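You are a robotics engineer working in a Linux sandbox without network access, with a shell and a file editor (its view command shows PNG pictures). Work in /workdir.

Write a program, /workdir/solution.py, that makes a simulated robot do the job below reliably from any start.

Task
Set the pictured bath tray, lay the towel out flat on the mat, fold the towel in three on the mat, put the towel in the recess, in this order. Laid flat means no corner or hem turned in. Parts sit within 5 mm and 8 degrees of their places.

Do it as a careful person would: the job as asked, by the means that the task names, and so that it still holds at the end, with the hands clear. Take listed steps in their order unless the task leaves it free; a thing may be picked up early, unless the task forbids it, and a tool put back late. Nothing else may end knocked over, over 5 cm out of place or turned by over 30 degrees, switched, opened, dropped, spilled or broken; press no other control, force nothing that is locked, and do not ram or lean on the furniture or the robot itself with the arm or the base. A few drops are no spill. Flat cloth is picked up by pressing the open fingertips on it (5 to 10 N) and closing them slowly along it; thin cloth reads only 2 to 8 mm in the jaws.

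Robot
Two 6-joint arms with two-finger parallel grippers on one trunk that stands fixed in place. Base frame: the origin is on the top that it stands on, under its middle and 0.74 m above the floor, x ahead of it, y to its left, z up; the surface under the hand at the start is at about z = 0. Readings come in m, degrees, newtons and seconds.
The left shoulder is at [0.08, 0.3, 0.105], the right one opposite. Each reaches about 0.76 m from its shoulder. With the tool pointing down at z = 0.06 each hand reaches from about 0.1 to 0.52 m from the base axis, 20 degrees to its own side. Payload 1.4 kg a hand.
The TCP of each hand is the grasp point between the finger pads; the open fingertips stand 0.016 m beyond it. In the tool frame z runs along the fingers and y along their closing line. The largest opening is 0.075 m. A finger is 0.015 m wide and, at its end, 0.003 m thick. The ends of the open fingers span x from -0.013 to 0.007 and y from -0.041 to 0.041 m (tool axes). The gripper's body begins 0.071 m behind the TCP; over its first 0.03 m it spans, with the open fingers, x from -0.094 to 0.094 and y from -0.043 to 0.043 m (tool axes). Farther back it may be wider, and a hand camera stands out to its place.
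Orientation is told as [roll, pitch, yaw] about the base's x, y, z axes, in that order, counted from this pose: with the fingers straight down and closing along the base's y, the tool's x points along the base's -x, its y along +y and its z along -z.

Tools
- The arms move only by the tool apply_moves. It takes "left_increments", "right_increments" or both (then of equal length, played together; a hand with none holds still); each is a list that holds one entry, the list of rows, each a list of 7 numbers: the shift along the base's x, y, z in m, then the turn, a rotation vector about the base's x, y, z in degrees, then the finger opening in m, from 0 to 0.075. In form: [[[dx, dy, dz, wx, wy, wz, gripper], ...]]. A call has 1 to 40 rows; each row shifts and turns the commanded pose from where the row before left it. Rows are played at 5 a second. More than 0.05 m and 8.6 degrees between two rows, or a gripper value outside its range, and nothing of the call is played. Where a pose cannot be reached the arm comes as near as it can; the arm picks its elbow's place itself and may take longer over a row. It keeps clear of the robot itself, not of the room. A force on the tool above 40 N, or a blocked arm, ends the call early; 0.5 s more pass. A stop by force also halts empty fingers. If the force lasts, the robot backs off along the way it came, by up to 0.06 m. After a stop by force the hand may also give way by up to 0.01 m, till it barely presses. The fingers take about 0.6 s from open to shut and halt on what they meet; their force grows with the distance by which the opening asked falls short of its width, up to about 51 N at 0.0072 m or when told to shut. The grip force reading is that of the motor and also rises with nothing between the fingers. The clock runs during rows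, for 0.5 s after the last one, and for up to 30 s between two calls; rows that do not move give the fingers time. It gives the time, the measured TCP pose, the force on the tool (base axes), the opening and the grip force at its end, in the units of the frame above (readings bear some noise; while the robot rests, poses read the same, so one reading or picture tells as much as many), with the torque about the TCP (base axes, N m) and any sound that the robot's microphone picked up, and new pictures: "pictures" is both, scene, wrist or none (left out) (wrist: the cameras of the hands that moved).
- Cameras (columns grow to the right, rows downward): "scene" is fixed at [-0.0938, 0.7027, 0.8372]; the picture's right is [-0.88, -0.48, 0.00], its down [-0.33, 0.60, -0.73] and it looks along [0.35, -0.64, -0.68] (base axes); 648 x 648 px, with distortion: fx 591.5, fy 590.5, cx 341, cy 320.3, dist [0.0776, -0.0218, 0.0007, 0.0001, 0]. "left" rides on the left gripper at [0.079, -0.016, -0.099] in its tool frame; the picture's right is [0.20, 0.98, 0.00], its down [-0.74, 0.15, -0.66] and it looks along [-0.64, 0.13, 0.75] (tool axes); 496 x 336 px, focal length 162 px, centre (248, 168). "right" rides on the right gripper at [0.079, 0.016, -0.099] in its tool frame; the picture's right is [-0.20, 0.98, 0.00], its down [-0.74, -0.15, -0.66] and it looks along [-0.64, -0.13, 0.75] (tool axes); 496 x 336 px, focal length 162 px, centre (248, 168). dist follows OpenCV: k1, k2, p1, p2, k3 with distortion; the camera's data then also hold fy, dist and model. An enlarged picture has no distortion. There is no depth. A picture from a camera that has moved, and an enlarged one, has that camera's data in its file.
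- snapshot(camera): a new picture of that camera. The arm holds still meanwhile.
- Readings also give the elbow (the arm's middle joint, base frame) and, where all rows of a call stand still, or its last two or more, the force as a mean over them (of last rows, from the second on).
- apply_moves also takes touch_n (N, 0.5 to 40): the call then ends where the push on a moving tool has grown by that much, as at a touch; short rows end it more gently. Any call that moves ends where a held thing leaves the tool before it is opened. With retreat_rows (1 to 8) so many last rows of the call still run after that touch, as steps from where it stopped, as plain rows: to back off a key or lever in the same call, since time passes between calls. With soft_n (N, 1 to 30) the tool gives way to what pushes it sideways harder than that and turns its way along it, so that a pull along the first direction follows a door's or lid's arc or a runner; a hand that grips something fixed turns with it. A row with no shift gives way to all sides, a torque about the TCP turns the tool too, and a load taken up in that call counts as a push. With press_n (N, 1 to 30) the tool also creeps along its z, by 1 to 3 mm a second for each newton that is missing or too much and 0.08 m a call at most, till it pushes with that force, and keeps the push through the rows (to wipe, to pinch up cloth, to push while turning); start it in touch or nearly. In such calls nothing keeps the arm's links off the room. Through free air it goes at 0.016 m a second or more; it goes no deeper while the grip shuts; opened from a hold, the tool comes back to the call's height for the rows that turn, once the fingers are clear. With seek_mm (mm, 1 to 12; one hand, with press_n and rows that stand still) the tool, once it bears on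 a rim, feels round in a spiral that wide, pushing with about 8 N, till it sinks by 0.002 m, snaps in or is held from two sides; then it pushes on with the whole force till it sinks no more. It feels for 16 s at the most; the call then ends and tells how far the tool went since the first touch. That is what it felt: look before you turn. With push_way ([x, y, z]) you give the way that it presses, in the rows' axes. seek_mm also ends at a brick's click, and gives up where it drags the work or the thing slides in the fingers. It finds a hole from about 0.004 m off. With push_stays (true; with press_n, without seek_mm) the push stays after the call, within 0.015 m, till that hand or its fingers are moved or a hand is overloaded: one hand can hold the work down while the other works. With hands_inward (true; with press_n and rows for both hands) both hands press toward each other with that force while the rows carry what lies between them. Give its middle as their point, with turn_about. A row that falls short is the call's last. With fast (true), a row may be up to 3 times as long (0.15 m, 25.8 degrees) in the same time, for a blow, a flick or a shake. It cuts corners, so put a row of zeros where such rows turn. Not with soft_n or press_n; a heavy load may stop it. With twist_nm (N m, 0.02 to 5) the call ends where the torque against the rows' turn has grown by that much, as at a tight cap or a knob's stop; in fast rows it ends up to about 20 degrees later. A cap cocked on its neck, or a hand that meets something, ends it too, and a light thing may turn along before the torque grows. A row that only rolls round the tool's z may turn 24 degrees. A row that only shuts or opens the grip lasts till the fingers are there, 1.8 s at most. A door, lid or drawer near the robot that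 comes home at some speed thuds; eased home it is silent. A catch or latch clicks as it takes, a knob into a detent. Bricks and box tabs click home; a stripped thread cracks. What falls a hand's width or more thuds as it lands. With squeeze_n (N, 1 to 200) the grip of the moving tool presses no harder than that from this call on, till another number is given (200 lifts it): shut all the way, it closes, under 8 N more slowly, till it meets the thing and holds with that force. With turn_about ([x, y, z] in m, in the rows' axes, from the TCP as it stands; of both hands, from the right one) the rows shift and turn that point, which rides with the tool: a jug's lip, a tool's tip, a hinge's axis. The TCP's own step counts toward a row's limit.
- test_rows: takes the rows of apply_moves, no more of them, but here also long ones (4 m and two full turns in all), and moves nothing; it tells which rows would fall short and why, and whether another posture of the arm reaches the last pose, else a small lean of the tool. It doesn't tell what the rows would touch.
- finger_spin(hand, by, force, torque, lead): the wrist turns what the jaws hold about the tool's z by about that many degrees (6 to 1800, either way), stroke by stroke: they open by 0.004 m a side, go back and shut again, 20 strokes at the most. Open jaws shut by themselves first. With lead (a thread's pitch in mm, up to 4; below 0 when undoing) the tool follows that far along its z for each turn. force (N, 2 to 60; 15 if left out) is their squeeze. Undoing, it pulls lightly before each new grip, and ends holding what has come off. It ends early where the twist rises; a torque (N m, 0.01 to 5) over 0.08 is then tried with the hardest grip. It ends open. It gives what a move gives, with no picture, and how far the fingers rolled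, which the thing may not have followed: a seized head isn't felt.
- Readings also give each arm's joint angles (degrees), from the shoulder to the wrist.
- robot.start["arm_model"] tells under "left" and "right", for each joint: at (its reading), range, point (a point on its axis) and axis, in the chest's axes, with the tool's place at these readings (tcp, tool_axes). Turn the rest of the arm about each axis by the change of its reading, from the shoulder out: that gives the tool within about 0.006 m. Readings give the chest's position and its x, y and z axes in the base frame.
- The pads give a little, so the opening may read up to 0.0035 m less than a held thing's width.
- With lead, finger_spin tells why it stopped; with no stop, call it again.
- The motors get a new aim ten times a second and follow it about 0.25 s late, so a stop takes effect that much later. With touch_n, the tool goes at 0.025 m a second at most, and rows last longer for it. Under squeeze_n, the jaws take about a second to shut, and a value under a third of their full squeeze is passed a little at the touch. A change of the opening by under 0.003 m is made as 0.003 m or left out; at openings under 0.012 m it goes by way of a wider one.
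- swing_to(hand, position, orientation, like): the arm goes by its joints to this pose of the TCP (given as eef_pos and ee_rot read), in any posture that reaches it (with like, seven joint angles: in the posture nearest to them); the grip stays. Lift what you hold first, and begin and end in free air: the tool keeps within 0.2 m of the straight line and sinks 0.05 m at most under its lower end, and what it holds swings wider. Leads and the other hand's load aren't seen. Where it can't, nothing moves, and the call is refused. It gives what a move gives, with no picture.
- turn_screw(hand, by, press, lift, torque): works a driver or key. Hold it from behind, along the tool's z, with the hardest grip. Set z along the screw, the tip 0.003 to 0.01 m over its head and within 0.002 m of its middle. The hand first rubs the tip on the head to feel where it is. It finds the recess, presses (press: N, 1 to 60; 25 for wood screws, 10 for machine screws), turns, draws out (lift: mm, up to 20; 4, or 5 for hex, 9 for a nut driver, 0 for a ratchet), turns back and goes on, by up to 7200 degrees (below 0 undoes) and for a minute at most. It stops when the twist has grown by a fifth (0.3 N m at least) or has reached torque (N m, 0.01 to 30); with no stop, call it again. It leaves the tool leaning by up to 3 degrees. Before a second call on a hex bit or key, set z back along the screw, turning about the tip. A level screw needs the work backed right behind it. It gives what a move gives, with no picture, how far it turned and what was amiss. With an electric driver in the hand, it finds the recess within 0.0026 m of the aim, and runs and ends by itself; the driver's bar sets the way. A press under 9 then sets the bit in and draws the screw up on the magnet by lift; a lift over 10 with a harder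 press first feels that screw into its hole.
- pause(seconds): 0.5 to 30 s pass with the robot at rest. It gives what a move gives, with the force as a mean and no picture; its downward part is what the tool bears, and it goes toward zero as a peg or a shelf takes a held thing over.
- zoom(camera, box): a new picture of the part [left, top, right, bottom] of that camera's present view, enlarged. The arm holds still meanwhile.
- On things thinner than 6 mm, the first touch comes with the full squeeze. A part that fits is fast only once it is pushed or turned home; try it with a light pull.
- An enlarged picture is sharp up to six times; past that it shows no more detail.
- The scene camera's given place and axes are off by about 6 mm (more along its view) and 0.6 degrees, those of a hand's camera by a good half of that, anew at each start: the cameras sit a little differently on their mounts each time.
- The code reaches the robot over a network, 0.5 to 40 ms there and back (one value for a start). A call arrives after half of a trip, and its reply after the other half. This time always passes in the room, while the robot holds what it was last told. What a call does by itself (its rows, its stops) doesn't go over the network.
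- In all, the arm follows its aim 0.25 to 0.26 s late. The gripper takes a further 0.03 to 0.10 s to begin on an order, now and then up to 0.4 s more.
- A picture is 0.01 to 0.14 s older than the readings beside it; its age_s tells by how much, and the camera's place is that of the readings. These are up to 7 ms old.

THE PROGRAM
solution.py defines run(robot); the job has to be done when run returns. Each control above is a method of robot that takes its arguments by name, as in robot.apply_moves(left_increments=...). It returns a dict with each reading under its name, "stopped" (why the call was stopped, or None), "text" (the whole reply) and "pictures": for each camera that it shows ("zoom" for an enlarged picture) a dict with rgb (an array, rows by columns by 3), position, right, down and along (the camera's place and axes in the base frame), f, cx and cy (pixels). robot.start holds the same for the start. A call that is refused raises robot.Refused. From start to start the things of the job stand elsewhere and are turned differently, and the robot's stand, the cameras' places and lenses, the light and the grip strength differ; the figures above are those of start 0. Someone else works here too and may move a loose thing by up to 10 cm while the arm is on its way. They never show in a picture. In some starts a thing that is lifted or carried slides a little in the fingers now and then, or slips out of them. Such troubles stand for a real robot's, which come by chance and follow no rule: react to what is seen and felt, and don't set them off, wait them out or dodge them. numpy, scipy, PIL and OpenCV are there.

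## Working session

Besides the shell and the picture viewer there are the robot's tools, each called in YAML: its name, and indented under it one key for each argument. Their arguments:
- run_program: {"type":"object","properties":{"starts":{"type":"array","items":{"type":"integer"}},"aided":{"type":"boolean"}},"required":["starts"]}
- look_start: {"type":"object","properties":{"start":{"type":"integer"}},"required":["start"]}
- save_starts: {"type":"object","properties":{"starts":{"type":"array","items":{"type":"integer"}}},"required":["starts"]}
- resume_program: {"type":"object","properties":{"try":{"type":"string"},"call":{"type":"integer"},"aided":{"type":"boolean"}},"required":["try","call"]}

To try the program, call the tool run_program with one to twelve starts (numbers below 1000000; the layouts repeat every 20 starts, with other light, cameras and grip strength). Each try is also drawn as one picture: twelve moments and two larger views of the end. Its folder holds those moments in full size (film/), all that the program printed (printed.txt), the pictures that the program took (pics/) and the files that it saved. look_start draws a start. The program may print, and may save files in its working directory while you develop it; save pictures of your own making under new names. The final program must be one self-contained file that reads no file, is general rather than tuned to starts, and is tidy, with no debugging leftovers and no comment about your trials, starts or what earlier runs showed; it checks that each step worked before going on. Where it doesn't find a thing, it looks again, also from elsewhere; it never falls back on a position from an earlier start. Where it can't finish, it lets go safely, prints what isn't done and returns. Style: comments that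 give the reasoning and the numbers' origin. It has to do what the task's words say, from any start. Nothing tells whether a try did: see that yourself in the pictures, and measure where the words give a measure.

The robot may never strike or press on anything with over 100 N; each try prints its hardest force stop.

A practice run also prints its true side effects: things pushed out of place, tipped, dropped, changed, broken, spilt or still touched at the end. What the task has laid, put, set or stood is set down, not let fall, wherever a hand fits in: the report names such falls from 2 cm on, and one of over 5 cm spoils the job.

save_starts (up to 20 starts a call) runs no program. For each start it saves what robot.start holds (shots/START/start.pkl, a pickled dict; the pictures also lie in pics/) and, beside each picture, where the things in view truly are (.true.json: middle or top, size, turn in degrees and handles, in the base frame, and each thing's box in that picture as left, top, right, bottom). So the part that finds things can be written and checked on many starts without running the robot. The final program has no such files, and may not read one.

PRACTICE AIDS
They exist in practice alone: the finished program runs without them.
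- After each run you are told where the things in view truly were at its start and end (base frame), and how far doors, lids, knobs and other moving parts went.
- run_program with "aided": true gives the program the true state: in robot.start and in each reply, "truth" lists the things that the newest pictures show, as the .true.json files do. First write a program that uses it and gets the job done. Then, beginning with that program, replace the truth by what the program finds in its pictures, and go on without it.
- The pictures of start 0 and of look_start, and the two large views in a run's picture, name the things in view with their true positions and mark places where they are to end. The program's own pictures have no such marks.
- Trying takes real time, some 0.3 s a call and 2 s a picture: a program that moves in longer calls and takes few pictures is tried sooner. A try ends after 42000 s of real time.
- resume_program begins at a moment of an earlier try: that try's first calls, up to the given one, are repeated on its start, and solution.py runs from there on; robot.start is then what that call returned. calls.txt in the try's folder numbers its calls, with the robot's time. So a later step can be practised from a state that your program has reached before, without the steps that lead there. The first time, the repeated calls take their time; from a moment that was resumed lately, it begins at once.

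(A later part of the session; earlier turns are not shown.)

```bash
cd /workdir; cat src/c_motion.py
```

```text
# ---------------------------------------------------------------- keeping clear

class Room:
    """What the arms must keep clear of."""

    def __init__(self, survey):
        self.survey = survey
        self.things = {}  # the tray's parts by name, as far as they have been found
        self.strangers = np.zeros((0, 4))  # balls round whatever else stands about

    def clearance(self, balls, but=()):
        """The least gap between the balls and the room, leaving out the things named."""
        points, tray = balls[:, :3], self.survey.tray
        local = apply(inverse(tray), points)
        # The scene camera's post rises between the arms.
        gaps = [card_clearance(points, tray), WALL_X - local[:, 0],
                np.hypot(np.maximum(points[:, 0] - 0.05, 0), points[:, 1]) - 0.05]
        if "table" not in but:
            gaps.append(points[:, 2])
        if "tray" not in but:
            gaps.append(solid_distance(abs(local) - np.r_[TRAY_HALF, TRAY_TOP]))
        least = (np.min(gaps, axis=0) - balls[:, 3]).min()
        low = balls[points[:, 2] - balls[:, 3] < 0.14]
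        if len(low):
            reach = low[:, :3].min(axis=0) - 0.11, low[:, :3].max(axis=0) + 0.11
            for name, thing in self.things.items():
                if name not in but and (thing.middle > reach[0]).all() and (thing.middle < reach[1]).all():
                    least = min(least, (thing.distance(low[:, :3]) - low[:, 3]).min())
            strangers = self.strangers[((self.strangers[:, :3] > reach[0]) & (self.strangers[:, :3] < reach[1])).all(axis=1)]
            if len(strangers):
                least = min(least, ball_gaps(low, strangers).min())
        return float(least)

    def note_strangers(self, views, spots):
        """Put balls round whatever else stands on these spots: what looks colourful from every side.

        White caps and labels pass for table, so a tall thing is taken to be as tall as a bottle."""
        tray = self.survey.tray
        known = [thing.corners() for thing in self.things.values()]
        known += [apply(tray, box_corners(*np.outer(TRAY_HALF, (-1, 1)), (0, TRAY_TOP))), apply(tray, CARD)]
        views = [view.without(known) for view in views]
        spots = spots[inside_rectangle(spots, self.survey.places[:3], TRAY_HALF) < -0.01]
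        for z, heights in ((0.01, [0.008]), (0.05, [0.03, 0.055, 0.078])):
            points, colourful, witnesses = spots + z * UP, True, 0
            old = self.strangers[np.isin(self.strangers[:, 2], heights)]
            for view in views:
                pixels = view.project(points)
                behind = apply(inverse(tray), view.on_plane(pixels, 0.0))
                shown = view.shows(pixels) & (view.depth(points) > 0.03) & (behind[:, 0] < WALL_X - 0.02)
                colourful = colourful & (~shown | (view.sample(pixels, view.looks(like_clutter)) > 0.3))
                witnesses = witnesses + shown
            # What was noted earlier stays only where these pictures don't show the place.
            stale = cdist(old[:, :2], points[witnesses >= 2, :2]).min(axis=1, initial=1) < 0.005
            points = points[colourful & (witnesses >= 2) & (card_clearance(points, tray) > 0.02)]
            for thing in self.things.values():
                points = points[thing.distance(points) > 0.012]
                stale |= thing.distance(old[:, :3] * [1, 1, 0]) < 0.012
            cells, counts = np.unique(np.round(points[:, :2] / 0.012), axis=0, return_counts=True)
            balls = [[*(0.012 * cell), height, 0.013] for cell in cells[counts > 2] for height in heights]
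            self.strangers = np.vstack([self.strangers[~np.isin(self.strangers[:, 2], heights)], old[~stale], *balls])


# ---------------------------------------------------------------- moving and looking

def paced(curves, step=0.035, turn=5.5 * DEG):
    """Paths of equal length along curves {arm: share -> posture}, easing in and out.

    The default steps leave room under a row's limits (0.05 m, 8.6 degrees) for the joints' lag."""
    def posture(curve, share):
        q = curve(share)
        if q is None:
            raise Trouble("a pose on the way is out of reach")
        return q

    shares, costs = np.linspace(0, 1, 13), np.full(12, 1e-6)
    for arm, curve in curves.items():
        tools = [arm.chain(posture(curve, share))[0] for share in shares]
        costs = np.maximum(costs, [max(norm(b[:3, 3] - a[:3, 3]) / step, norm(rotvec(b[:3, :3] @ a[:3, :3].T)) / turn)
                                   for a, b in zip(tools, tools[1:])])
    count = math.ceil(costs.sum() + (1.5 if costs.sum() > 0.3 else 0))
    rows = np.arange(count) + 0.5
    speeds = np.minimum(1, np.minimum(rows / 1.2, (count - rows) / 1.8))
    shares = np.interp(np.cumsum(speeds) / speeds.sum(), np.r_[0, np.cumsum(costs)] / costs.sum(), shares)
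    return {arm: [posture(curve, share) for share in shares] for arm, curve in curves.items()}


def straight(arm, goal, start=None):
    """The curve that takes the hand along a straight line."""
    start = arm.hand() if start is None else start
    return lambda share: arm.solve(between(start, goal, share), margin=0.0)


def tips_at(place, axes):
    """The pose with the middle of the fingertips at this place."""
    return pose(place - TIP * axes[:, 2], axes)


def tips_of(tool):
    return apply(tool, [0, 0, TIP])


def leaning(arm, tool):
    """The posture for a pose, with the fingers leant about their tips as little as reach needs:
    outward when far or high, inward when close to the arm's foot."""
    tips = tips_of(tool)

    def leant(angle):
        q = arm.solve(tips_at(tips, rot(angle * level(arm.bearing(tips) - 90 * DEG)) @ tool[:3, :3]))
        return q if q is not None and arm.own_gap(q) > 0 else None

    angles = np.radians(sorted(range(-48, 84, 6), key=abs))
    enough = next((angle for angle in angles if leant(angle) is not None), None)
    if enough is None:
        return None
    for step in np.sign(enough) * np.radians([3, 1.5, 0.75, 0.4, 0.2]) if enough else ():
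        if leant(enough - step) is not None:
            enough -= step
    return leant(enough)


def through(arm, poses):
    """The curve on which the fingertips go straight from each pose to the next."""
    def posture(share):
        k = min(int(share * (len(poses) - 1)), len(poses) - 2)
        part, (a, b) = share * (len(poses) - 1) - k, poses[k:k + 2]
        return leaning(arm, tips_at(tips_of(a) + part * (tips_of(b) - tips_of(a)), between(a, b, part)[:3, :3]))
    return posture


def by_joints(start, goal):
    return lambda share: start + share * (goal - start)


class Rig:
    """Both arms with their cameras, and what is known of the room."""

    def __init__(self, robot):
        self.robot = robot
        self.arms = self.left, self.right = [Arm(name, robot.start) for name in ("left", "right")]
        self.survey = self.room = None
        self.casts = {arm: [] for arm in self.arms}
        self.lookouts = {arm: self.list_lookouts(arm) for arm in self.arms}

    def other(self, arm):
        return self.left if arm is self.right else self.right

    def play(self, paths, grips=None, rest=0, **options):
        """Run paths {arm: postures}, with openings {arm: one a row}; returns why it stopped, or None."""
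        grips = {arm: list((grips or {}).get(arm, [arm.grip])) for arm in paths}
        count = max(len(rows) for rows in [*paths.values(), *grips.values()]) + rest
        commands = {arm: arm.aims(path) for arm, path in paths.items()}
        for arm in paths:
            commands[arm] += commands[arm][-1:] * (count + 1 - len(commands[arm]))
            grips[arm] += grips[arm][-1:] * (count - len(grips[arm]))
        row = 0
        while row < count:  # halve the rows that reversing joints have made too long
            steps = np.array([arm.rows(commands[arm][row:row + 2], [0])[0] for arm in paths])
            if max(np.linalg.norm(steps[:, :3], axis=1) / 0.049) < 1 > max(np.linalg.norm(steps[:, 3:6], axis=1) / 8.4):
                row += 1
                continue
            for arm in paths:
                commands[arm].insert(row + 1, (commands[arm][row] + commands[arm][row + 1]) / 2)
                grips[arm].insert(row, grips[arm][row])
            count += 1
        for first in range(0, count, 40):
            rows = {arm: arm.rows(commands[arm][first:first + 41], grips[arm][first:first + 40]) for arm in paths}
            before = {arm: arm.q for arm in paths}
            reply = self.robot.apply_moves(
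                **{arm.name + "_increments": [np.array(rows[arm]).tolist()] for arm in paths}, **options)
            for arm in self.arms:
                arm.read(reply)
            # The guard against self-collision cuts rows short without stopping the call.
            short = any(float(way) > 0.003 for way in re.findall(r"short by ([\d.]+) m", reply["text"]))
            stopped = reply["stopped"] or ("cut short by the robot's guard" if short else None)
            for arm in paths:
                arm.grip = rows[arm][-1][6]
                arm.margin = min(arm.margin + 0.005 * short, 0.015)
                arm.anchor(before[arm], None if stopped or "press_n" in options else commands[arm][first:first + 41])
            if stopped:
                return stopped
        return None

    def move(self, paths, grips=None, rest=0, **options):
        """As `play`, for moves that nothing should stop."""
        stopped = self.play(paths, grips, rest, **options)
        if stopped:
            raise Trouble(f"a move was {stopped}")

    def set_grip(self, widths, rest=0, **options):
        self.move({arm: [] for arm in widths}, {arm: [width] for arm, width in widths.items()}, rest, **options)

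    def slide(self, goals, step=0.035, rest=0):
        """Take the hands {arm: pose} there along straight lines."""
        self.move(paced({arm: straight(arm, goal) for arm, goal in goals.items()}, step), rest=rest)

    def sweep(self, keys, step=0.03, grips=None, **options):
        """Take the fingertips through poses {arm: [pose, ...]}, leaning the hands as reach needs."""
        self.move(paced({arm: through(arm, [arm.hand(), *poses]) for arm, poses in keys.items()}, step), grips, **options)

    def settle(self, goals, within=0.001):
        """Work off what friction has left of the way to the poses."""
        for _ in range(3):
            off = {arm: arm.solve(goal, margin=0.0) for arm, goal in goals.items()
                   if norm(arm.hand()[:3, 3] - goal[:3, 3]) > within}
            off = {arm: by_joints(arm.q, q) for arm, q in off.items() if q is not None}
            if off:
                self.move(paced(off), rest=1)

    def gap(self, arm, q, width=None, load=(), beside=None, near=()):
        """The arm's clearance in a posture, also from its own foot and the other arm.

        `load` are points that ride with the tool, `beside` is the other arm's posture, and
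        `near` names what fingers and load are meant to come close to."""
        tool, other, links = arm.hand(q), self.other(arm), arm.links_as_balls(q)
        finger = FINGER_SKIN + [0, (arm.width if width is None else width) / 2, 0]
        fingers = as_balls(apply(tool, np.vstack([finger, finger * [1, -1, 1], *load])))
        body = np.vstack([as_balls(apply(tool, BODY_SKIN)), links])
        to_other = ball_gaps(np.vstack([fingers, body]), other.bulk(other.q if beside is None else beside)).min()
        # The guard keeps the arms 10 mm farther apart than their balls do.
        return min(self.room.clearance(fingers, near), self.room.clearance(body), arm.own_gap(q),
                   to_other - 0.01 - arm.margin)

    def route(self, arm, goal, **options):
        """Postures to pass on the way to a goal, and the least clearance on that way."""
        def leaning_back(q, angle):  # raises the hand and draws it in
            return q - [0, angle * DEG, 0, 0, 0, 0]

        # Near its ends a way cannot be clearer than the ends themselves.
        ends = [self.gap(arm, q, **options) for q in (arm.q, goal)]
        best = (-math.inf, None)
        for up, down in ((0, 0), (0, 12), (12, 0), (15, 15), (30, 30), (45, 45)):
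            stops = [arm.q] + [leaning_back(arm.q, up)] * (up > 0) + [leaning_back(goal, down)] * (down > 0) + [goal]
            way = [a + share * (b - a) for a, b in zip(stops, stops[1:])
                   for share in np.linspace(0, 1, 2 + int(abs(b - a).max() / (4 * DEG)))]
            least = min(self.gap(arm, q, **options) for q in way)
            if least > best[0]:
                best = (least, stops)
            if least > min(0.025, min(ends) - 0.003):
                break
        return best[1], best[0] - min(0.0, *ends)

    def travel(self, arm, goal, grip=None, rest=0, **options):
        """Go to a posture through free air."""
        stops, least = self.route(arm, goal, width=max(arm.width, grip or 0), **options)
        if least < -0.003:
            raise Trouble(f"the {arm.name} arm has no clear way")
        path = [q for a, b in zip(stops, stops[1:]) for q in paced({arm: by_joints(a, b)})[arm]]
        # The fingers wait till the hand has left whatever it stood over.
        self.move({arm: path}, None if grip is None else {arm: [arm.grip] * (len(path) // 2) + [grip] * 3}, rest)

    def travel_together(self, goals, grip=None):
        """Take one or both arms to postures {arm: goal}, at once where that way is clear."""
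        if len(goals) == 2:
            paths = paced({arm: by_joints(arm.q, goal) for arm, goal in goals.items()})
            if all(self.gap(arm, q, FULL_OPEN, beside=beside) > 0.015
                   for arm in goals for q, beside in zip(paths[arm], paths[self.other(arm)])):
                return self.move(paths, None if grip is None else {arm: [grip] for arm in goals})
        for arm in sorted(goals, key=lambda arm: -self.route(arm, goals[arm])[1]):
            self.travel(arm, goals[arm], grip)

    def view(self, arm, picture):
        """A hand camera's picture, with both arms masked out."""
        view = View(picture, arm.camera(), self.casts[arm])
        for solid in hand_solids(arm.width):
            view.hide(apply(arm.hand(), solid))
        other = self.other(arm)
        view.hide_balls(np.vstack([other.bulk(other.q), arm.links_as_balls(arm.q)[6:], other.base, arm.base]))
        return view

    def look(self, arm, covers=()):
        """A picture from where the hand is; if it shows tray or mat, it also feeds the calibration.

        `covers` are convex solids that may hide these, besides the room's things and the towel."""
        picture = self.robot.snapshot(camera=arm.name)["pictures"][arm.name]
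        arm.read_pose(camera_pose(picture) @ inverse(arm.mount), arm.q)  # the arm may have crept on
        view = self.view(arm, picture)
        if self.survey:
            clear = view.without([*covers, *(thing.corners() for thing in self.room.things.values())])
            clear.hidden[cv2.dilate(view.looks(like_towel), np.ones((5, 5))) > 0.5] = 1
            view.frame, view.fitted = self.survey.locate(clear, arm, arm.q)
        return view

    def look_closer(self, arm, view, points):
        """An enlargement of the part of the last picture that holds these points."""
        pixels = view.project(points)
        low, high = pixels.min(axis=0), pixels.max(axis=0)
        size = view.size * np.clip(((high - low) / view.size).max(), 1 / 5, 1)
        corner = np.clip((low + high - size) / 2, 0, view.size - size)
        reply = self.robot.zoom(camera=arm.name, box=[int(edge) for edge in (*corner, *(corner + size))])
        return self.view(arm, reply["pictures"]["zoom"]).at(view.frame)

    @staticmethod
    def list_lookouts(arm):
        """Postures with the hand above everything on the table, and their cameras' poses."""
        grid = itertools.product([0], (-25, -10, 5, 20, 35, 50), (40, 58, 76, 94, 112), (30, 55, 80),
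                                 (40, 65, 90, 115, 140), (-110, -75, -40, 0, 40, 75, 110))
        postures = np.radians(list(grid))
        tools = np.array([arm.chain(q)[0] for q in postures])
        cameras = tools @ arm.mount
        keep = (np.minimum(tools[:, 2, 3], cameras[:, 2, 3]) > 0.145) & (cameras[:, 2, 2] < -0.3)
        return postures[keep], cameras[keep]

    def lookout(self, arm, points, distance, elevation, earlier=()):
        """The posture that best shows the points: from about this distance and elevation,
        from other sides than the earlier views, and without a long way to go."""
        postures, cameras = self.lookouts[arm]
        blank = View({"rgb": np.zeros((336, 496, 3)), "f": 162, "cx": 248, "cy": 168}, arm.mount)
        for solid in hand_solids(AJAR):
            blank.hide(solid, 0.008)
        blank = blank.at(np.eye(4))
        options, scores = [], []
        for swing in arm.bearing(points.mean(axis=0)) + np.radians(np.arange(-60, 61, 15)):
            frames = pose(arm.foot, rot(swing * UP)) @ pose(-arm.foot) @ cameras
            sights = points - frames[:, None, :3, 3]
            ranges = np.linalg.norm(sights, axis=2)
            pixels = blank.project(sights @ frames[:, :3, :3])
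            shown = blank.shows(pixels) * above(np.minimum(pixels, blank.size - pixels).min(axis=2), 14, 8)
            worth = shown * np.exp(-((np.arcsin(-sights[..., 2] / ranges) - elevation) / (35 * DEG)) ** 2
                                   - (np.log(ranges / distance) / 0.8) ** 2)
            novelty = 1.0
            for view in earlier:
                old = (points - view.eye) / np.linalg.norm(points - view.eye, axis=1, keepdims=True)
                parallax = np.linalg.norm(sights / ranges[..., None] - old, axis=2)
                novelty = np.where(view.shows(view.project(points)), 0.6 * np.minimum(novelty, parallax / 0.6 + 0.05), novelty)
            options.append(postures + [arm.signs[0] * swing, 0, 0, 0, 0, 0])
            scores.append((worth * novelty).mean(axis=1) * shown.mean(axis=1)
                          * np.exp(-0.12 * abs(options[-1] - arm.q).max(axis=1)))
        options, scores, other = np.vstack(options), np.concatenate(scores), self.other(arm)
        best = (0.0, None)
        for k in np.argsort(-scores)[:400]:
            if scores[k] <= best[0]:
                break
            if self.gap(arm, options[k], FULL_OPEN) > 0.035:
                rays = points + np.linspace(0.1, 1, 12)[:, None, None] * (arm.camera(options[k])[:3, 3] - points)
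                blocked = (card_clearance(rays, self.survey.tray) < 0).any(axis=0)
                arms = np.vstack([other.bulk(other.q), arm.links_as_balls(options[k])[6:]])
                blocked |= (ball_gaps(as_balls(rays.reshape(-1, 3)), arms) < 0.005).reshape(12, len(points), -1).any(axis=(0, 2))
                best = max(best, (scores[k] * (1 - blocked.mean()) ** 3, k), key=lambda entry: entry[0])
        if best[1] is None:
            raise Trouble(f"the {arm.name} arm has no place to look from")
        return options[best[1]]

    def look_at(self, arm, points, distance, elevation, earlier=()):
        self.travel(arm, self.lookout(arm, points, distance, elevation, earlier), AJAR, rest=1)
        return self.look(arm)


# The cameras look down from 0.47 m in these postures (degrees), with the hands above the card.
OVERVIEW = {"left": (12, -10, 76, 80, 65, 110), "right": (45, -10, 76, 80, 115, -110)}


def find_workplace(rig):
    """Find tray and mat, and calibrate both arms against them."""
    rig.move(paced({arm: by_joints(arm.q, arm.q - np.radians([0, 25, 0, 0, 0, 0])) for arm in rig.arms}))
    views = []
    for outward_turn in (0, 30, 60):
        goals = {arm: np.radians(OVERVIEW[arm.name]) - [outward_turn * DEG, 0, 0, 0, 0, 0] for arm in rig.arms}
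        rig.move(paced({arm: by_joints(arm.q, q) for arm, q in goals.items()}), rest=1)
        scene = rig.robot.snapshot(camera="scene")["pictures"]["scene"]
        views += [View(scene, camera_pose(scene))] + [rig.look(arm) for arm in rig.arms]
        tray = find_rectangle(views, like_wood, TRAY_HALF, TRAY_TOP)
        mat = find_rectangle(views, like_mat, np.full(2, MAT_HALF), 0.0)
        if tray is None or mat is None:
            continue
        survey = Survey(rig.arms, tray, mat)
        if any([survey.locate(view.at(arm.camera()), arm, arm.q)[1] for arm, view in zip(rig.arms, views[-2:])]):
            rig.survey, rig.room = survey, Room(survey)
            return
    raise Trouble("tray and mat were not found")


def calibrate(rig, arm, points):
    """Look at points on tray or mat from three sides in working postures."""
    views = []
    for _ in range(6):
        views.append(rig.look_at(arm, points, 0.22, 55 * DEG, views))
        if sum(view.fitted for view in views) == 3:
            return
    raise Trouble(f"the {arm.name} camera does not recognise tray or mat")
```

```bash
cd /workdir; cat src/d_things.py; cat src/g_main.py; cat dev/rec.py dev/e5.py dev/e7.py dev/build.py
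```

```text
# ---------------------------------------------------------------- the tray's parts

def ring(half_x, half_y, corner, z, count=24):
    """Points round a rectangle with rounded corners, which is a circle where they meet."""
    turn = (np.arange(count) + 0.5) * 2 * math.pi / count
    ways = np.column_stack([np.cos(turn), np.sin(turn), 0 * turn])
    return np.sign(ways) * [half_x - corner, half_y - corner, 0] + corner * ways + z * UP


def along_outline(points, step):
    """Points at equal steps round a closed outline, and for each the index of its segment."""
    closed = np.vstack([points, points[:1]])
    lengths = np.r_[0, np.cumsum(np.linalg.norm(np.diff(closed, axis=0), axis=1))]
    places = np.arange(step / 2, lengths[-1], step)
    return (np.column_stack([np.interp(places, lengths, axis) for axis in closed.T]),
            np.searchsorted(lengths, places) - 1)


class Thing:
    """A part of the tray: a stack of prisms, with its frame in the middle of its foot.

    Each piece is (half length, half width, corner radius, top bevel, bottom, top) in mm and its
    material. `mark` numbers the piece whose colour tells it best from everything else."""

    def __init__(self, name, pieces, mark=0):
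        self.name, self.frame = name, None
        self.sizes = np.array([piece[:-1] for piece in pieces]) / 1000
        self.materials = [piece[-1] for piece in pieces]
        self.half, self.height = self.sizes[0, :2], self.sizes[-1, -1]
        self.round = self.sizes[0, 0] == self.sizes[0, 2]
        self.levels = self.sizes[:, 4:].mean(axis=1)
        self.mark, self.mark_material = self.levels[mark] * UP, self.materials[mark]
        self.hulls = [np.vstack([ring(x - inset, y - inset, corner - inset, z) for inset, z in
                                 ((0, low), (0, high - 1.5 * bevel), (bevel, high))])
                      for x, y, corner, bevel, low, high in self.sizes]
        self.skin = np.vstack([along_outline(ring(*self.sizes[0, :3], z), 0.012)[0]
                               for z in np.linspace(0, self.height, 2 + int(self.height / 0.025))])

    @property
    def middle(self):
        return apply(self.frame, self.height / 2 * UP)

    def corners(self, frame=None):
        return apply(self.frame if frame is None else frame, np.vstack(self.hulls))

    def distance(self, points):
        local = apply(inverse(self.frame), points)
        x, y, corner = self.sizes[0, :3]
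        return solid_distance(np.stack([solid_distance(abs(local[..., :2]) - [x - corner, y - corner]) - corner,
                                        abs(local[..., 2] - self.height / 2) - self.height / 2], axis=-1))

    def pieces_in(self, view, frame):
        """For each piece, from the farthest to the nearest: its number and its outline in 3D and in pixels."""
        pieces = []
        for k in np.argsort(-abs(self.levels - apply(inverse(frame), view.eye)[2])):
            pixels = view.project(apply(frame, self.hulls[k])).astype(np.float32)
            order = cv2.convexHull(pixels, returnPoints=False)[:, 0]
            pieces.append((k, self.hulls[k][order], pixels[order]))
        return pieces

    def match(self, frame, views):
        """How well the pictures show it at this pose (1 at best, about 0 for nothing), and how
        many of them show the place. Its pieces must have their colours, and a halo must not."""
        score = weights = shown = 0.0
        middle = apply(frame, self.height / 2 * UP)
        for view in views:
            if view.depth(middle) < 0.02 + self.height / 2:
                continue
            pieces = self.pieces_in(view, frame)
            halo = int(np.clip(0.008 * view.focal[0] / view.depth(middle), 3, 12))
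            pixels = np.vstack([outline for _, _, outline in pieces])
            low = np.clip(pixels.min(axis=0) - halo - 1, 0, view.size).astype(int)
            high = np.clip(pixels.max(axis=0) + halo + 2, 0, view.size).astype(int)
            if (high - low).min() < 2:
                continue
            window = np.s_[low[1]:high[1], low[0]:high[0]]
            drawn, clear = np.zeros((high - low)[::-1], np.uint8), view.hidden[window] < 0.1
            for k, _, outline in pieces:
                cv2.fillConvexPoly(drawn, np.round((outline - low - 0.5) * 4).astype(np.int32), int(k) + 1, shift=2)
            share = np.sum((drawn > 0) & clear) / max(cv2.contourArea(cv2.convexHull(pixels)), 1)
            shown += min(share, 1)
            for likeness in set(self.materials):
                own = np.array([False] + [material is likeness for material in self.materials])[drawn]
                around = cv2.dilate(own.astype(np.uint8), np.ones((3, 3)), iterations=halo) * (drawn == 0) * clear
                colours, area = view.looks(likeness)[window], np.sum(own & clear)
                weight = min(share, 1) * area / (area + 25)
                inside = colours[own & clear].sum() / max(area, 1)
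                if likeness is like_pale:  # the table is pale too, so this can only speak against it
                    score += 0.6 * weight * min(inside - 0.7, 0)
                else:
                    score += weight * (inside - 0.7 * np.sum(colours * around) / max(around.sum(), 1))
                    weights += weight
        return score / max(weights, 0.5), shown

    def edges(self, view, frame_of, x):
        """The visible outlines of its pieces, as `fit_edges` wants them."""
        frame = frame_of(x)
        pieces = self.pieces_in(view, frame)
        scale = view.focal[0] / view.depth(apply(frame, self.height / 2 * UP))
        points, normals, kinds = [], [], []
        for i, (k, outline, pixels) in enumerate(pieces):
            samples, segments = along_outline(outline, max(2.5 / scale, 0.002))
            ways = (np.roll(pixels, -1, axis=0) - pixels)[segments]
            free = [all(cv2.pointPolygonTest(nearer, tuple(map(float, pixel)), True) < -1.5
                        for _, _, nearer in pieces[i + 1:]) for pixel in view.project(apply(frame, samples))]
            points.append(samples[free])
            normals.append((ways[:, ::-1] * [1, -1] / (np.linalg.norm(ways, axis=1, keepdims=True) + 1e-9))[free])
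            kinds += [material_ends(self.materials[k])] * sum(free)
        points = np.vstack(points)
        return (view, lambda x: view.project(apply(frame_of(x), points)), np.vstack(normals), np.array(kinds),
                view.focal[0] / np.maximum(view.depth(apply(frame, points)), 0.03))

    def fit(self, frame, views, sigma, axes=None):
        """Its pose fitted to its outlines, and the share of them that was found.

        sigma: how far it may be shifted along and turned about each of `axes` (else the base's)."""
        axes = np.eye(3) if axes is None else axes
        middle = frame @ pose(self.height / 2 * UP)

        def frame_of(x):
            return nudged(middle, np.r_[axes @ x[:3], axes @ x[3:]]) @ pose(-self.height / 2 * UP)

        views = [view for view in views if view.depth(self.corners(frame)).min() > 0.02]
        x, _, seen, found = fit_edges(lambda x: [self.edges(view, frame_of, x) for view in views],
                                      np.diag(np.square(sigma)))
        return frame_of(x), found / max(seen, 15)

    def confirm(self, frame, views):
        """Its pose refitted as it rests on something level, and a score that nears 2 when colours
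        and outlines both agree. The other things and the backgrounds stay under 1."""
        frame, share = self.fit(frame, views, [0.004, 0.004, 0.0007, 0.003, 0.003, 7 * DEG])
        match, shown = self.match(frame, views)
        # A likeness that is half hidden, or in one picture of several only, counts for less.
        return frame, (match + share) * min(1.0, 0.4 + shown / len(views))

    def search(self, views, spots, fallen=False):
        """Its best pose, upright or on its side, with its mark over one of these spots; and the score."""
        if fallen:
            turns = [rot(yaw * DEG * UP) @ rot([90 * DEG, 0, 0]) for yaw in range(0, 360, 20)]
        else:
            turns = [rot(yaw * DEG * UP) for yaw in ([0] if self.round else range(0, 180, 20))]
        marks = spots + (self.half[1] if fallen else self.mark[2]) * UP
        votes, voters = 0.0, 0.3
        for view in views:
            pixels = view.project(marks[:, None] + 0.007 * BALL[::3])
            shown = view.shows(pixels) & (view.depth(marks) > 0.02)[:, None]
            votes = votes + (shown * view.sample(pixels, view.looks(self.mark_material))).mean(axis=1)
            voters = voters + shown.mean(axis=1)
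        votes, found = votes / voters, []
        while len(found) < 20 and (votes.max() > 0.25 or not found):
            mark = marks[votes.argmax()]
            votes = np.where(np.linalg.norm(marks - mark, axis=1) < 0.028, -1, votes)
            found.append(self.climb([pose(mark - turn @ self.mark, turn) for turn in turns], views, 0.008))
        found = [self.climb([frame], views, 0.003)[0] for frame, _ in sorted(found, key=lambda entry: -entry[1])[:4]]
        return max((self.confirm(frame, views) for frame in found), key=lambda entry: entry[1])

    def search_leaning(self, views):
        """Its best pose near the last known one, tipped any way about its foot; and the score."""
        foot = self.frame[:3, 3]
        frames = [pose(foot + [0, 0, z], rot(tilt * DEG * level(way * DEG))) @ pose(-foot) @ self.frame
                  for tilt in range(10, 60, 10) for way in range(0, 360, 30) for z in (-0.01, 0, 0.01)]
        frames = sorted(frames, key=lambda frame: -self.match(frame, views)[0])[:4]
        frames = [self.fit(self.climb([frame], views, 0.004)[0], views, [0.004] * 3 + [5 * DEG] * 3)[0] for frame in frames]
        return max((self.confirm(frame, views) for frame in frames), key=lambda entry: entry[1])

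    def search_slid(self, expected, view, hand):
        """Its best pose after it has slid or turned between the fingers, and the share of outline found."""
        axes, pivot = hand[:3, :3][:, [0, 2, 1]], hand[:3, 3]
        along, across = expected[:3, 2], np.cross(expected[:3, 2], axes[:, 2])
        frames = [pose(pivot, rot(turn * DEG * axes[:, 2])) @ pose(z * along + x * across - pivot) @ expected
                  for turn in range(-48, 49, 6) for z in np.arange(-0.016, 0.009, 0.004) for x in (-0.005, 0, 0.005)]
        frames = sorted(frames, key=lambda frame: -self.match(frame, [view])[0])[:7]
        fits = [self.fit(frame, [view], [0.002] * 3 + [DEG, DEG, 3 * DEG], axes) for frame in frames]
        return max(fits, key=lambda fit: fit[1] + 0.5 * self.match(fit[0], [view])[0])

    def climb(self, frames, views, step, axes=None):
        """From the best of these poses, shift it along the first two axes (else the base's) and
        turn it about the third for as long as the match gets better."""
        first, second, third = (np.eye(3) if axes is None else axes).T
        best = (frames[0], -math.inf)
        for _ in range(7):
            better = max(((frame, self.match(frame, views)[0]) for frame in frames), key=lambda entry: entry[1])
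            if better[1] <= best[1]:
                break
            best, mark = better, apply(better[0], self.mark)
            frames = [shifted(best[0], step * way) for way in (first, -first, second, -second)]
            if not self.round or abs(best[0][:3, 2] @ third) < 0.5:
                frames += [pose(mark, rot(side * 25 * step * third)) @ pose(-mark) @ best[0] for side in (-1, 1)]
        return best


def bottle(name, body, mark):
    # The white bottle's label shows only by its orange rims, whose inner edges lie 1 mm inside it.
    low, high = (19.7, 41.5) if body is like_pale else (18.7, 43)
    return Thing(name, [(15, 15, 15, 0, 0, low, body), (15, 15, 15, 0, low, high, like_pale),
                        (15, 15, 15, 3, high, 71, body), (12, 12, 12, 1.4, 71, 88, like_black)], mark)


def tray_parts():
    """The parts in the order of the card. Sizes and colours were taken from enlarged pictures."""
    return [bottle("mouthwash", like_teal, 2), bottle("lotion", like_pale, 3), bottle("bath oil", like_purple, 2),
            Thing("tub", [(20, 20, 20, 0, 0, 24.5, like_card), (20, 20, 20, 0, 24.5, 54.5, like_pale),
                          (20, 20, 20, 0, 54.5, 65.5, like_card), (18.3, 18.3, 18.3, 0, 65.5, 74, like_card),
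                          (16, 16, 16, 0, 74, 76, like_pale)], 2),
            Thing("lid", [(20.5, 20.5, 20.5, 0.5, 0, 18, like_green)]),
            Thing("dish", [(36, 25, 6, 0.5, 0, 18, like_slate)]),
            Thing("soap", [(27.5, 17.5, 5, 1.6, 0, 21, like_soap)])]


# ---------------------------------------------------------------- the job

def prepare(rig):
    """Find the workplace and calibrate the right arm over the tray."""
    find_workplace(rig)
    calibrate(rig, rig.right, apply(rig.survey.tray, table_grid((-0.15, 0.16), (-0.1, 0.11), 0.1).reshape(-1, 3)))


def run(robot):
    rig = Rig(robot)
    prepare(rig)
# ---------------- dev harness
import pickle,time,traceback
np.set_printoptions(precision=3,suppress=True,linewidth=170)
LOG=[];TRUTH={};NOTES=[];T0=time.time();CLOCK=[0.0]
class Rec:
    def __init__(s,r):
        s.r=r;s.start=r.start;s.Refused=r.Refused;s.n=0
        s.keep('start',{},r.start)
    def keep(s,name,kw,rep):
        for t in rep.get('truth') or []: TRUTH[t['name']]=dict(t,seen=len(LOG))
        CLOCK[0]=rep.get('time_s',CLOCK[0])
        d={k:v for k,v in rep.items() if k!='pictures'}
        d['pictures']={c:dict(p,rgb=cv2.imencode('.png',np.asarray(p['rgb'])[...,::-1])[1].tobytes()) for c,p in (rep.get('pictures') or {}).items()}
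        LOG.append((name,kw,d,time.time()-T0))
    def __getattr__(s,name):
        def call(**kw):
            rep=getattr(s.r,name)(**kw);s.keep(name,kw,rep);return rep
        return call
def note(*a):
    line=f'[{len(LOG)-1} {CLOCK[0]:.0f}s] '+' '.join(str(x) for x in a);NOTES.append(line)
def save_log(extra=None):
    pickle.dump(dict(log=LOG,extra=extra),open('log.pkl','wb'));open('notes.txt','w').write('\n'.join(NOTES)+'\n')
def layout(robot):
    p=np.r_[robot.start['left_eef_pos'],robot.start['right_eef_pos'],robot.start['pictures']['scene']['position']]
    return int(np.argmin(np.abs(np.array(KEYS)-p).sum(axis=1)))
NAMES={'mouthwash':'mouthwash bottle','lotion':'lotion bottle','bath oil':'bath oil bottle','tub':'cotton bud tub','lid':'tub lid','dish':'soap dish','soap':'soap bar'}
def to_survey(rig):
    rec=TRUTH['recess'];return rig.survey.tray@inverse(flat_pose(rec['top'][0],rec['top'][1],(rec['yaw']+90)*DEG)@pose([0,-RECESS_Y,0]))
def err(rig,thing,frame):
    t=TRUTH.get(NAMES[thing.name])
    if not t or 'recess' not in TRUTH: return '?'
    e=(apply(frame,thing.height/2*UP)-apply(to_survey(rig),t['centre']))*1000
    return f"err({e[0]:.0f},{e[1]:.0f},{e[2]:.0f}) tilt {math.acos(min(1,frame[2,2]))/DEG:.0f}/{t['tilt']}"+('' if thing.round else f" yaw {wrap(heading(frame[:3,0])-heading(to_survey(rig)[:3,0])-t['yaw']*DEG,math.pi)/DEG:.0f}")+(f" old{len(LOG)-1-t['seen']}" if len(LOG)-1-t['seen']>2 else '')
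ROUNDS=8
FOLD=dict(inset=.012,inset2=.003,across=3.,less=.03,z=.03,brush=.04,tolerance=.05,fill=.7)
CARRY=dict(along=(.012,.045),across=(.022,.065),cost=.5,z=.012)
def towel_truth(rig):
    t=TRUTH.get('towel')
    if not t or 'recess' not in TRUTH: return ''
    return f"| open {t['lies_open']} top {t['top_z']} "+' '.join('(%.0f,%.0f,%.0f)'%tuple(c*1000) for c in apply(to_survey(rig),t['own_corners']))
def state(rig,t):
    r=LOG[-1][2]
    note(t,*[f"{a.name[0]}: tip{(tips_of(a.hand())*1000).round()} F{r.get(a.name+'_ft_force')} w{a.width}" for a in rig.arms if a.grip<.07 and a.grip!=AJAR])
def peek(rig,tag):
    p=rig.robot.start['pictures']['scene'];v=View(p,camera_pose(p));c=sum(tips_of(a.hand()) for a in rig.arms)/2;c[2]/=2
    u=v.project(c);h=min(324,max(54,.24*p['f']/v.depth(c)));u=np.clip(u,h,648-h)
    rig.robot.zoom(camera='scene',box=[int(u[0]-h),int(u[1]-h),int(u[0]+h),int(u[1]+h)]);note('PEEK',tag)
    if tag in('folded','opened','lifted'):
        a=rig.right;rig.look_closer(a,View(rig.robot.start['pictures'][a.name],a.camera()),tips_of(a.hand())+.06*BALL)
def run(robot):
    lay=layout(robot);robot=Rec(robot);note(lay)
    try:
        rig=Rig(robot);L,R=rig.arms
        find_workplace(rig)
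        calibrate(rig,R,apply(rig.survey.tray,table_grid((-.15,.16),(-.1,.11),.1).reshape(-1,3)))
        ts=TraySetter(rig)
        for th in ts.parts.values(): ts.put(th)
        rig.look_at(R,apply(rig.survey.tray,table_grid((-.15,.16),(-.1,.11),.1).reshape(-1,3)),.25,60*DEG)
        print('done',round(CLOCK[0]))
    except Exception: note(traceback.format_exc());print(traceback.format_exc()[-150:])
    save_log()
def run(robot):
    lay=layout(robot);robot=Rec(robot);note(lay)
    v=lay%3
    FOLD.update([dict(),dict(z=.045,brush=0),dict(across=-1.,z=.018,brush=0)][v])
    CARRY.update([dict(cost=3),dict(cost=-3,across=(.022,.045))][lay//3%2])
    stage='prep'
    try:
        rig=Rig(robot);L,R=rig.arms
        prepare(rig)
        rig.travel(R,np.radians(REST['right']))
        calibrate(rig,L,apply(rig.survey.mat,table_grid((-.18,.19),(-.25,0),.09).reshape(-1,3)))
        th=TowelHandler(rig)
        stage='spread';o=th.spread()
        note('FLAT');stage='fold';o=th.fold(o)
        note('FOLDED');stage='carry';th.carry(o)
        o=th.look(RECESS_FLOOR+3*CLOTH);stage='done'
    except Exception: note(traceback.format_exc());print(traceback.format_exc()[-100:])
    print(stage,round(CLOCK[0]))
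    save_log()
import sys,glob,pickle,numpy as np
src=''.join(open(f).read() for f in sorted(glob.glob('/workdir/src/*.py'))).rstrip()+'\n'
if len(sys.argv)>1:
    K=[]
    for i in range(20):
        s=pickle.load(open(f'/workdir/shots/{i}/start.pkl','rb'));K.append(np.r_[s['left_eef_pos'],s['right_eef_pos'],s['pictures']['scene']['position']].round(3).tolist())
    src+=f'KEYS={K}\n'+open('/workdir/dev/rec.py').read()+''.join(open(f).read() for f in sys.argv[1:])
open('/workdir/solution.py','w').write(src);compile(src,'s','exec');print(len(src.split('\n')),'lines')
```

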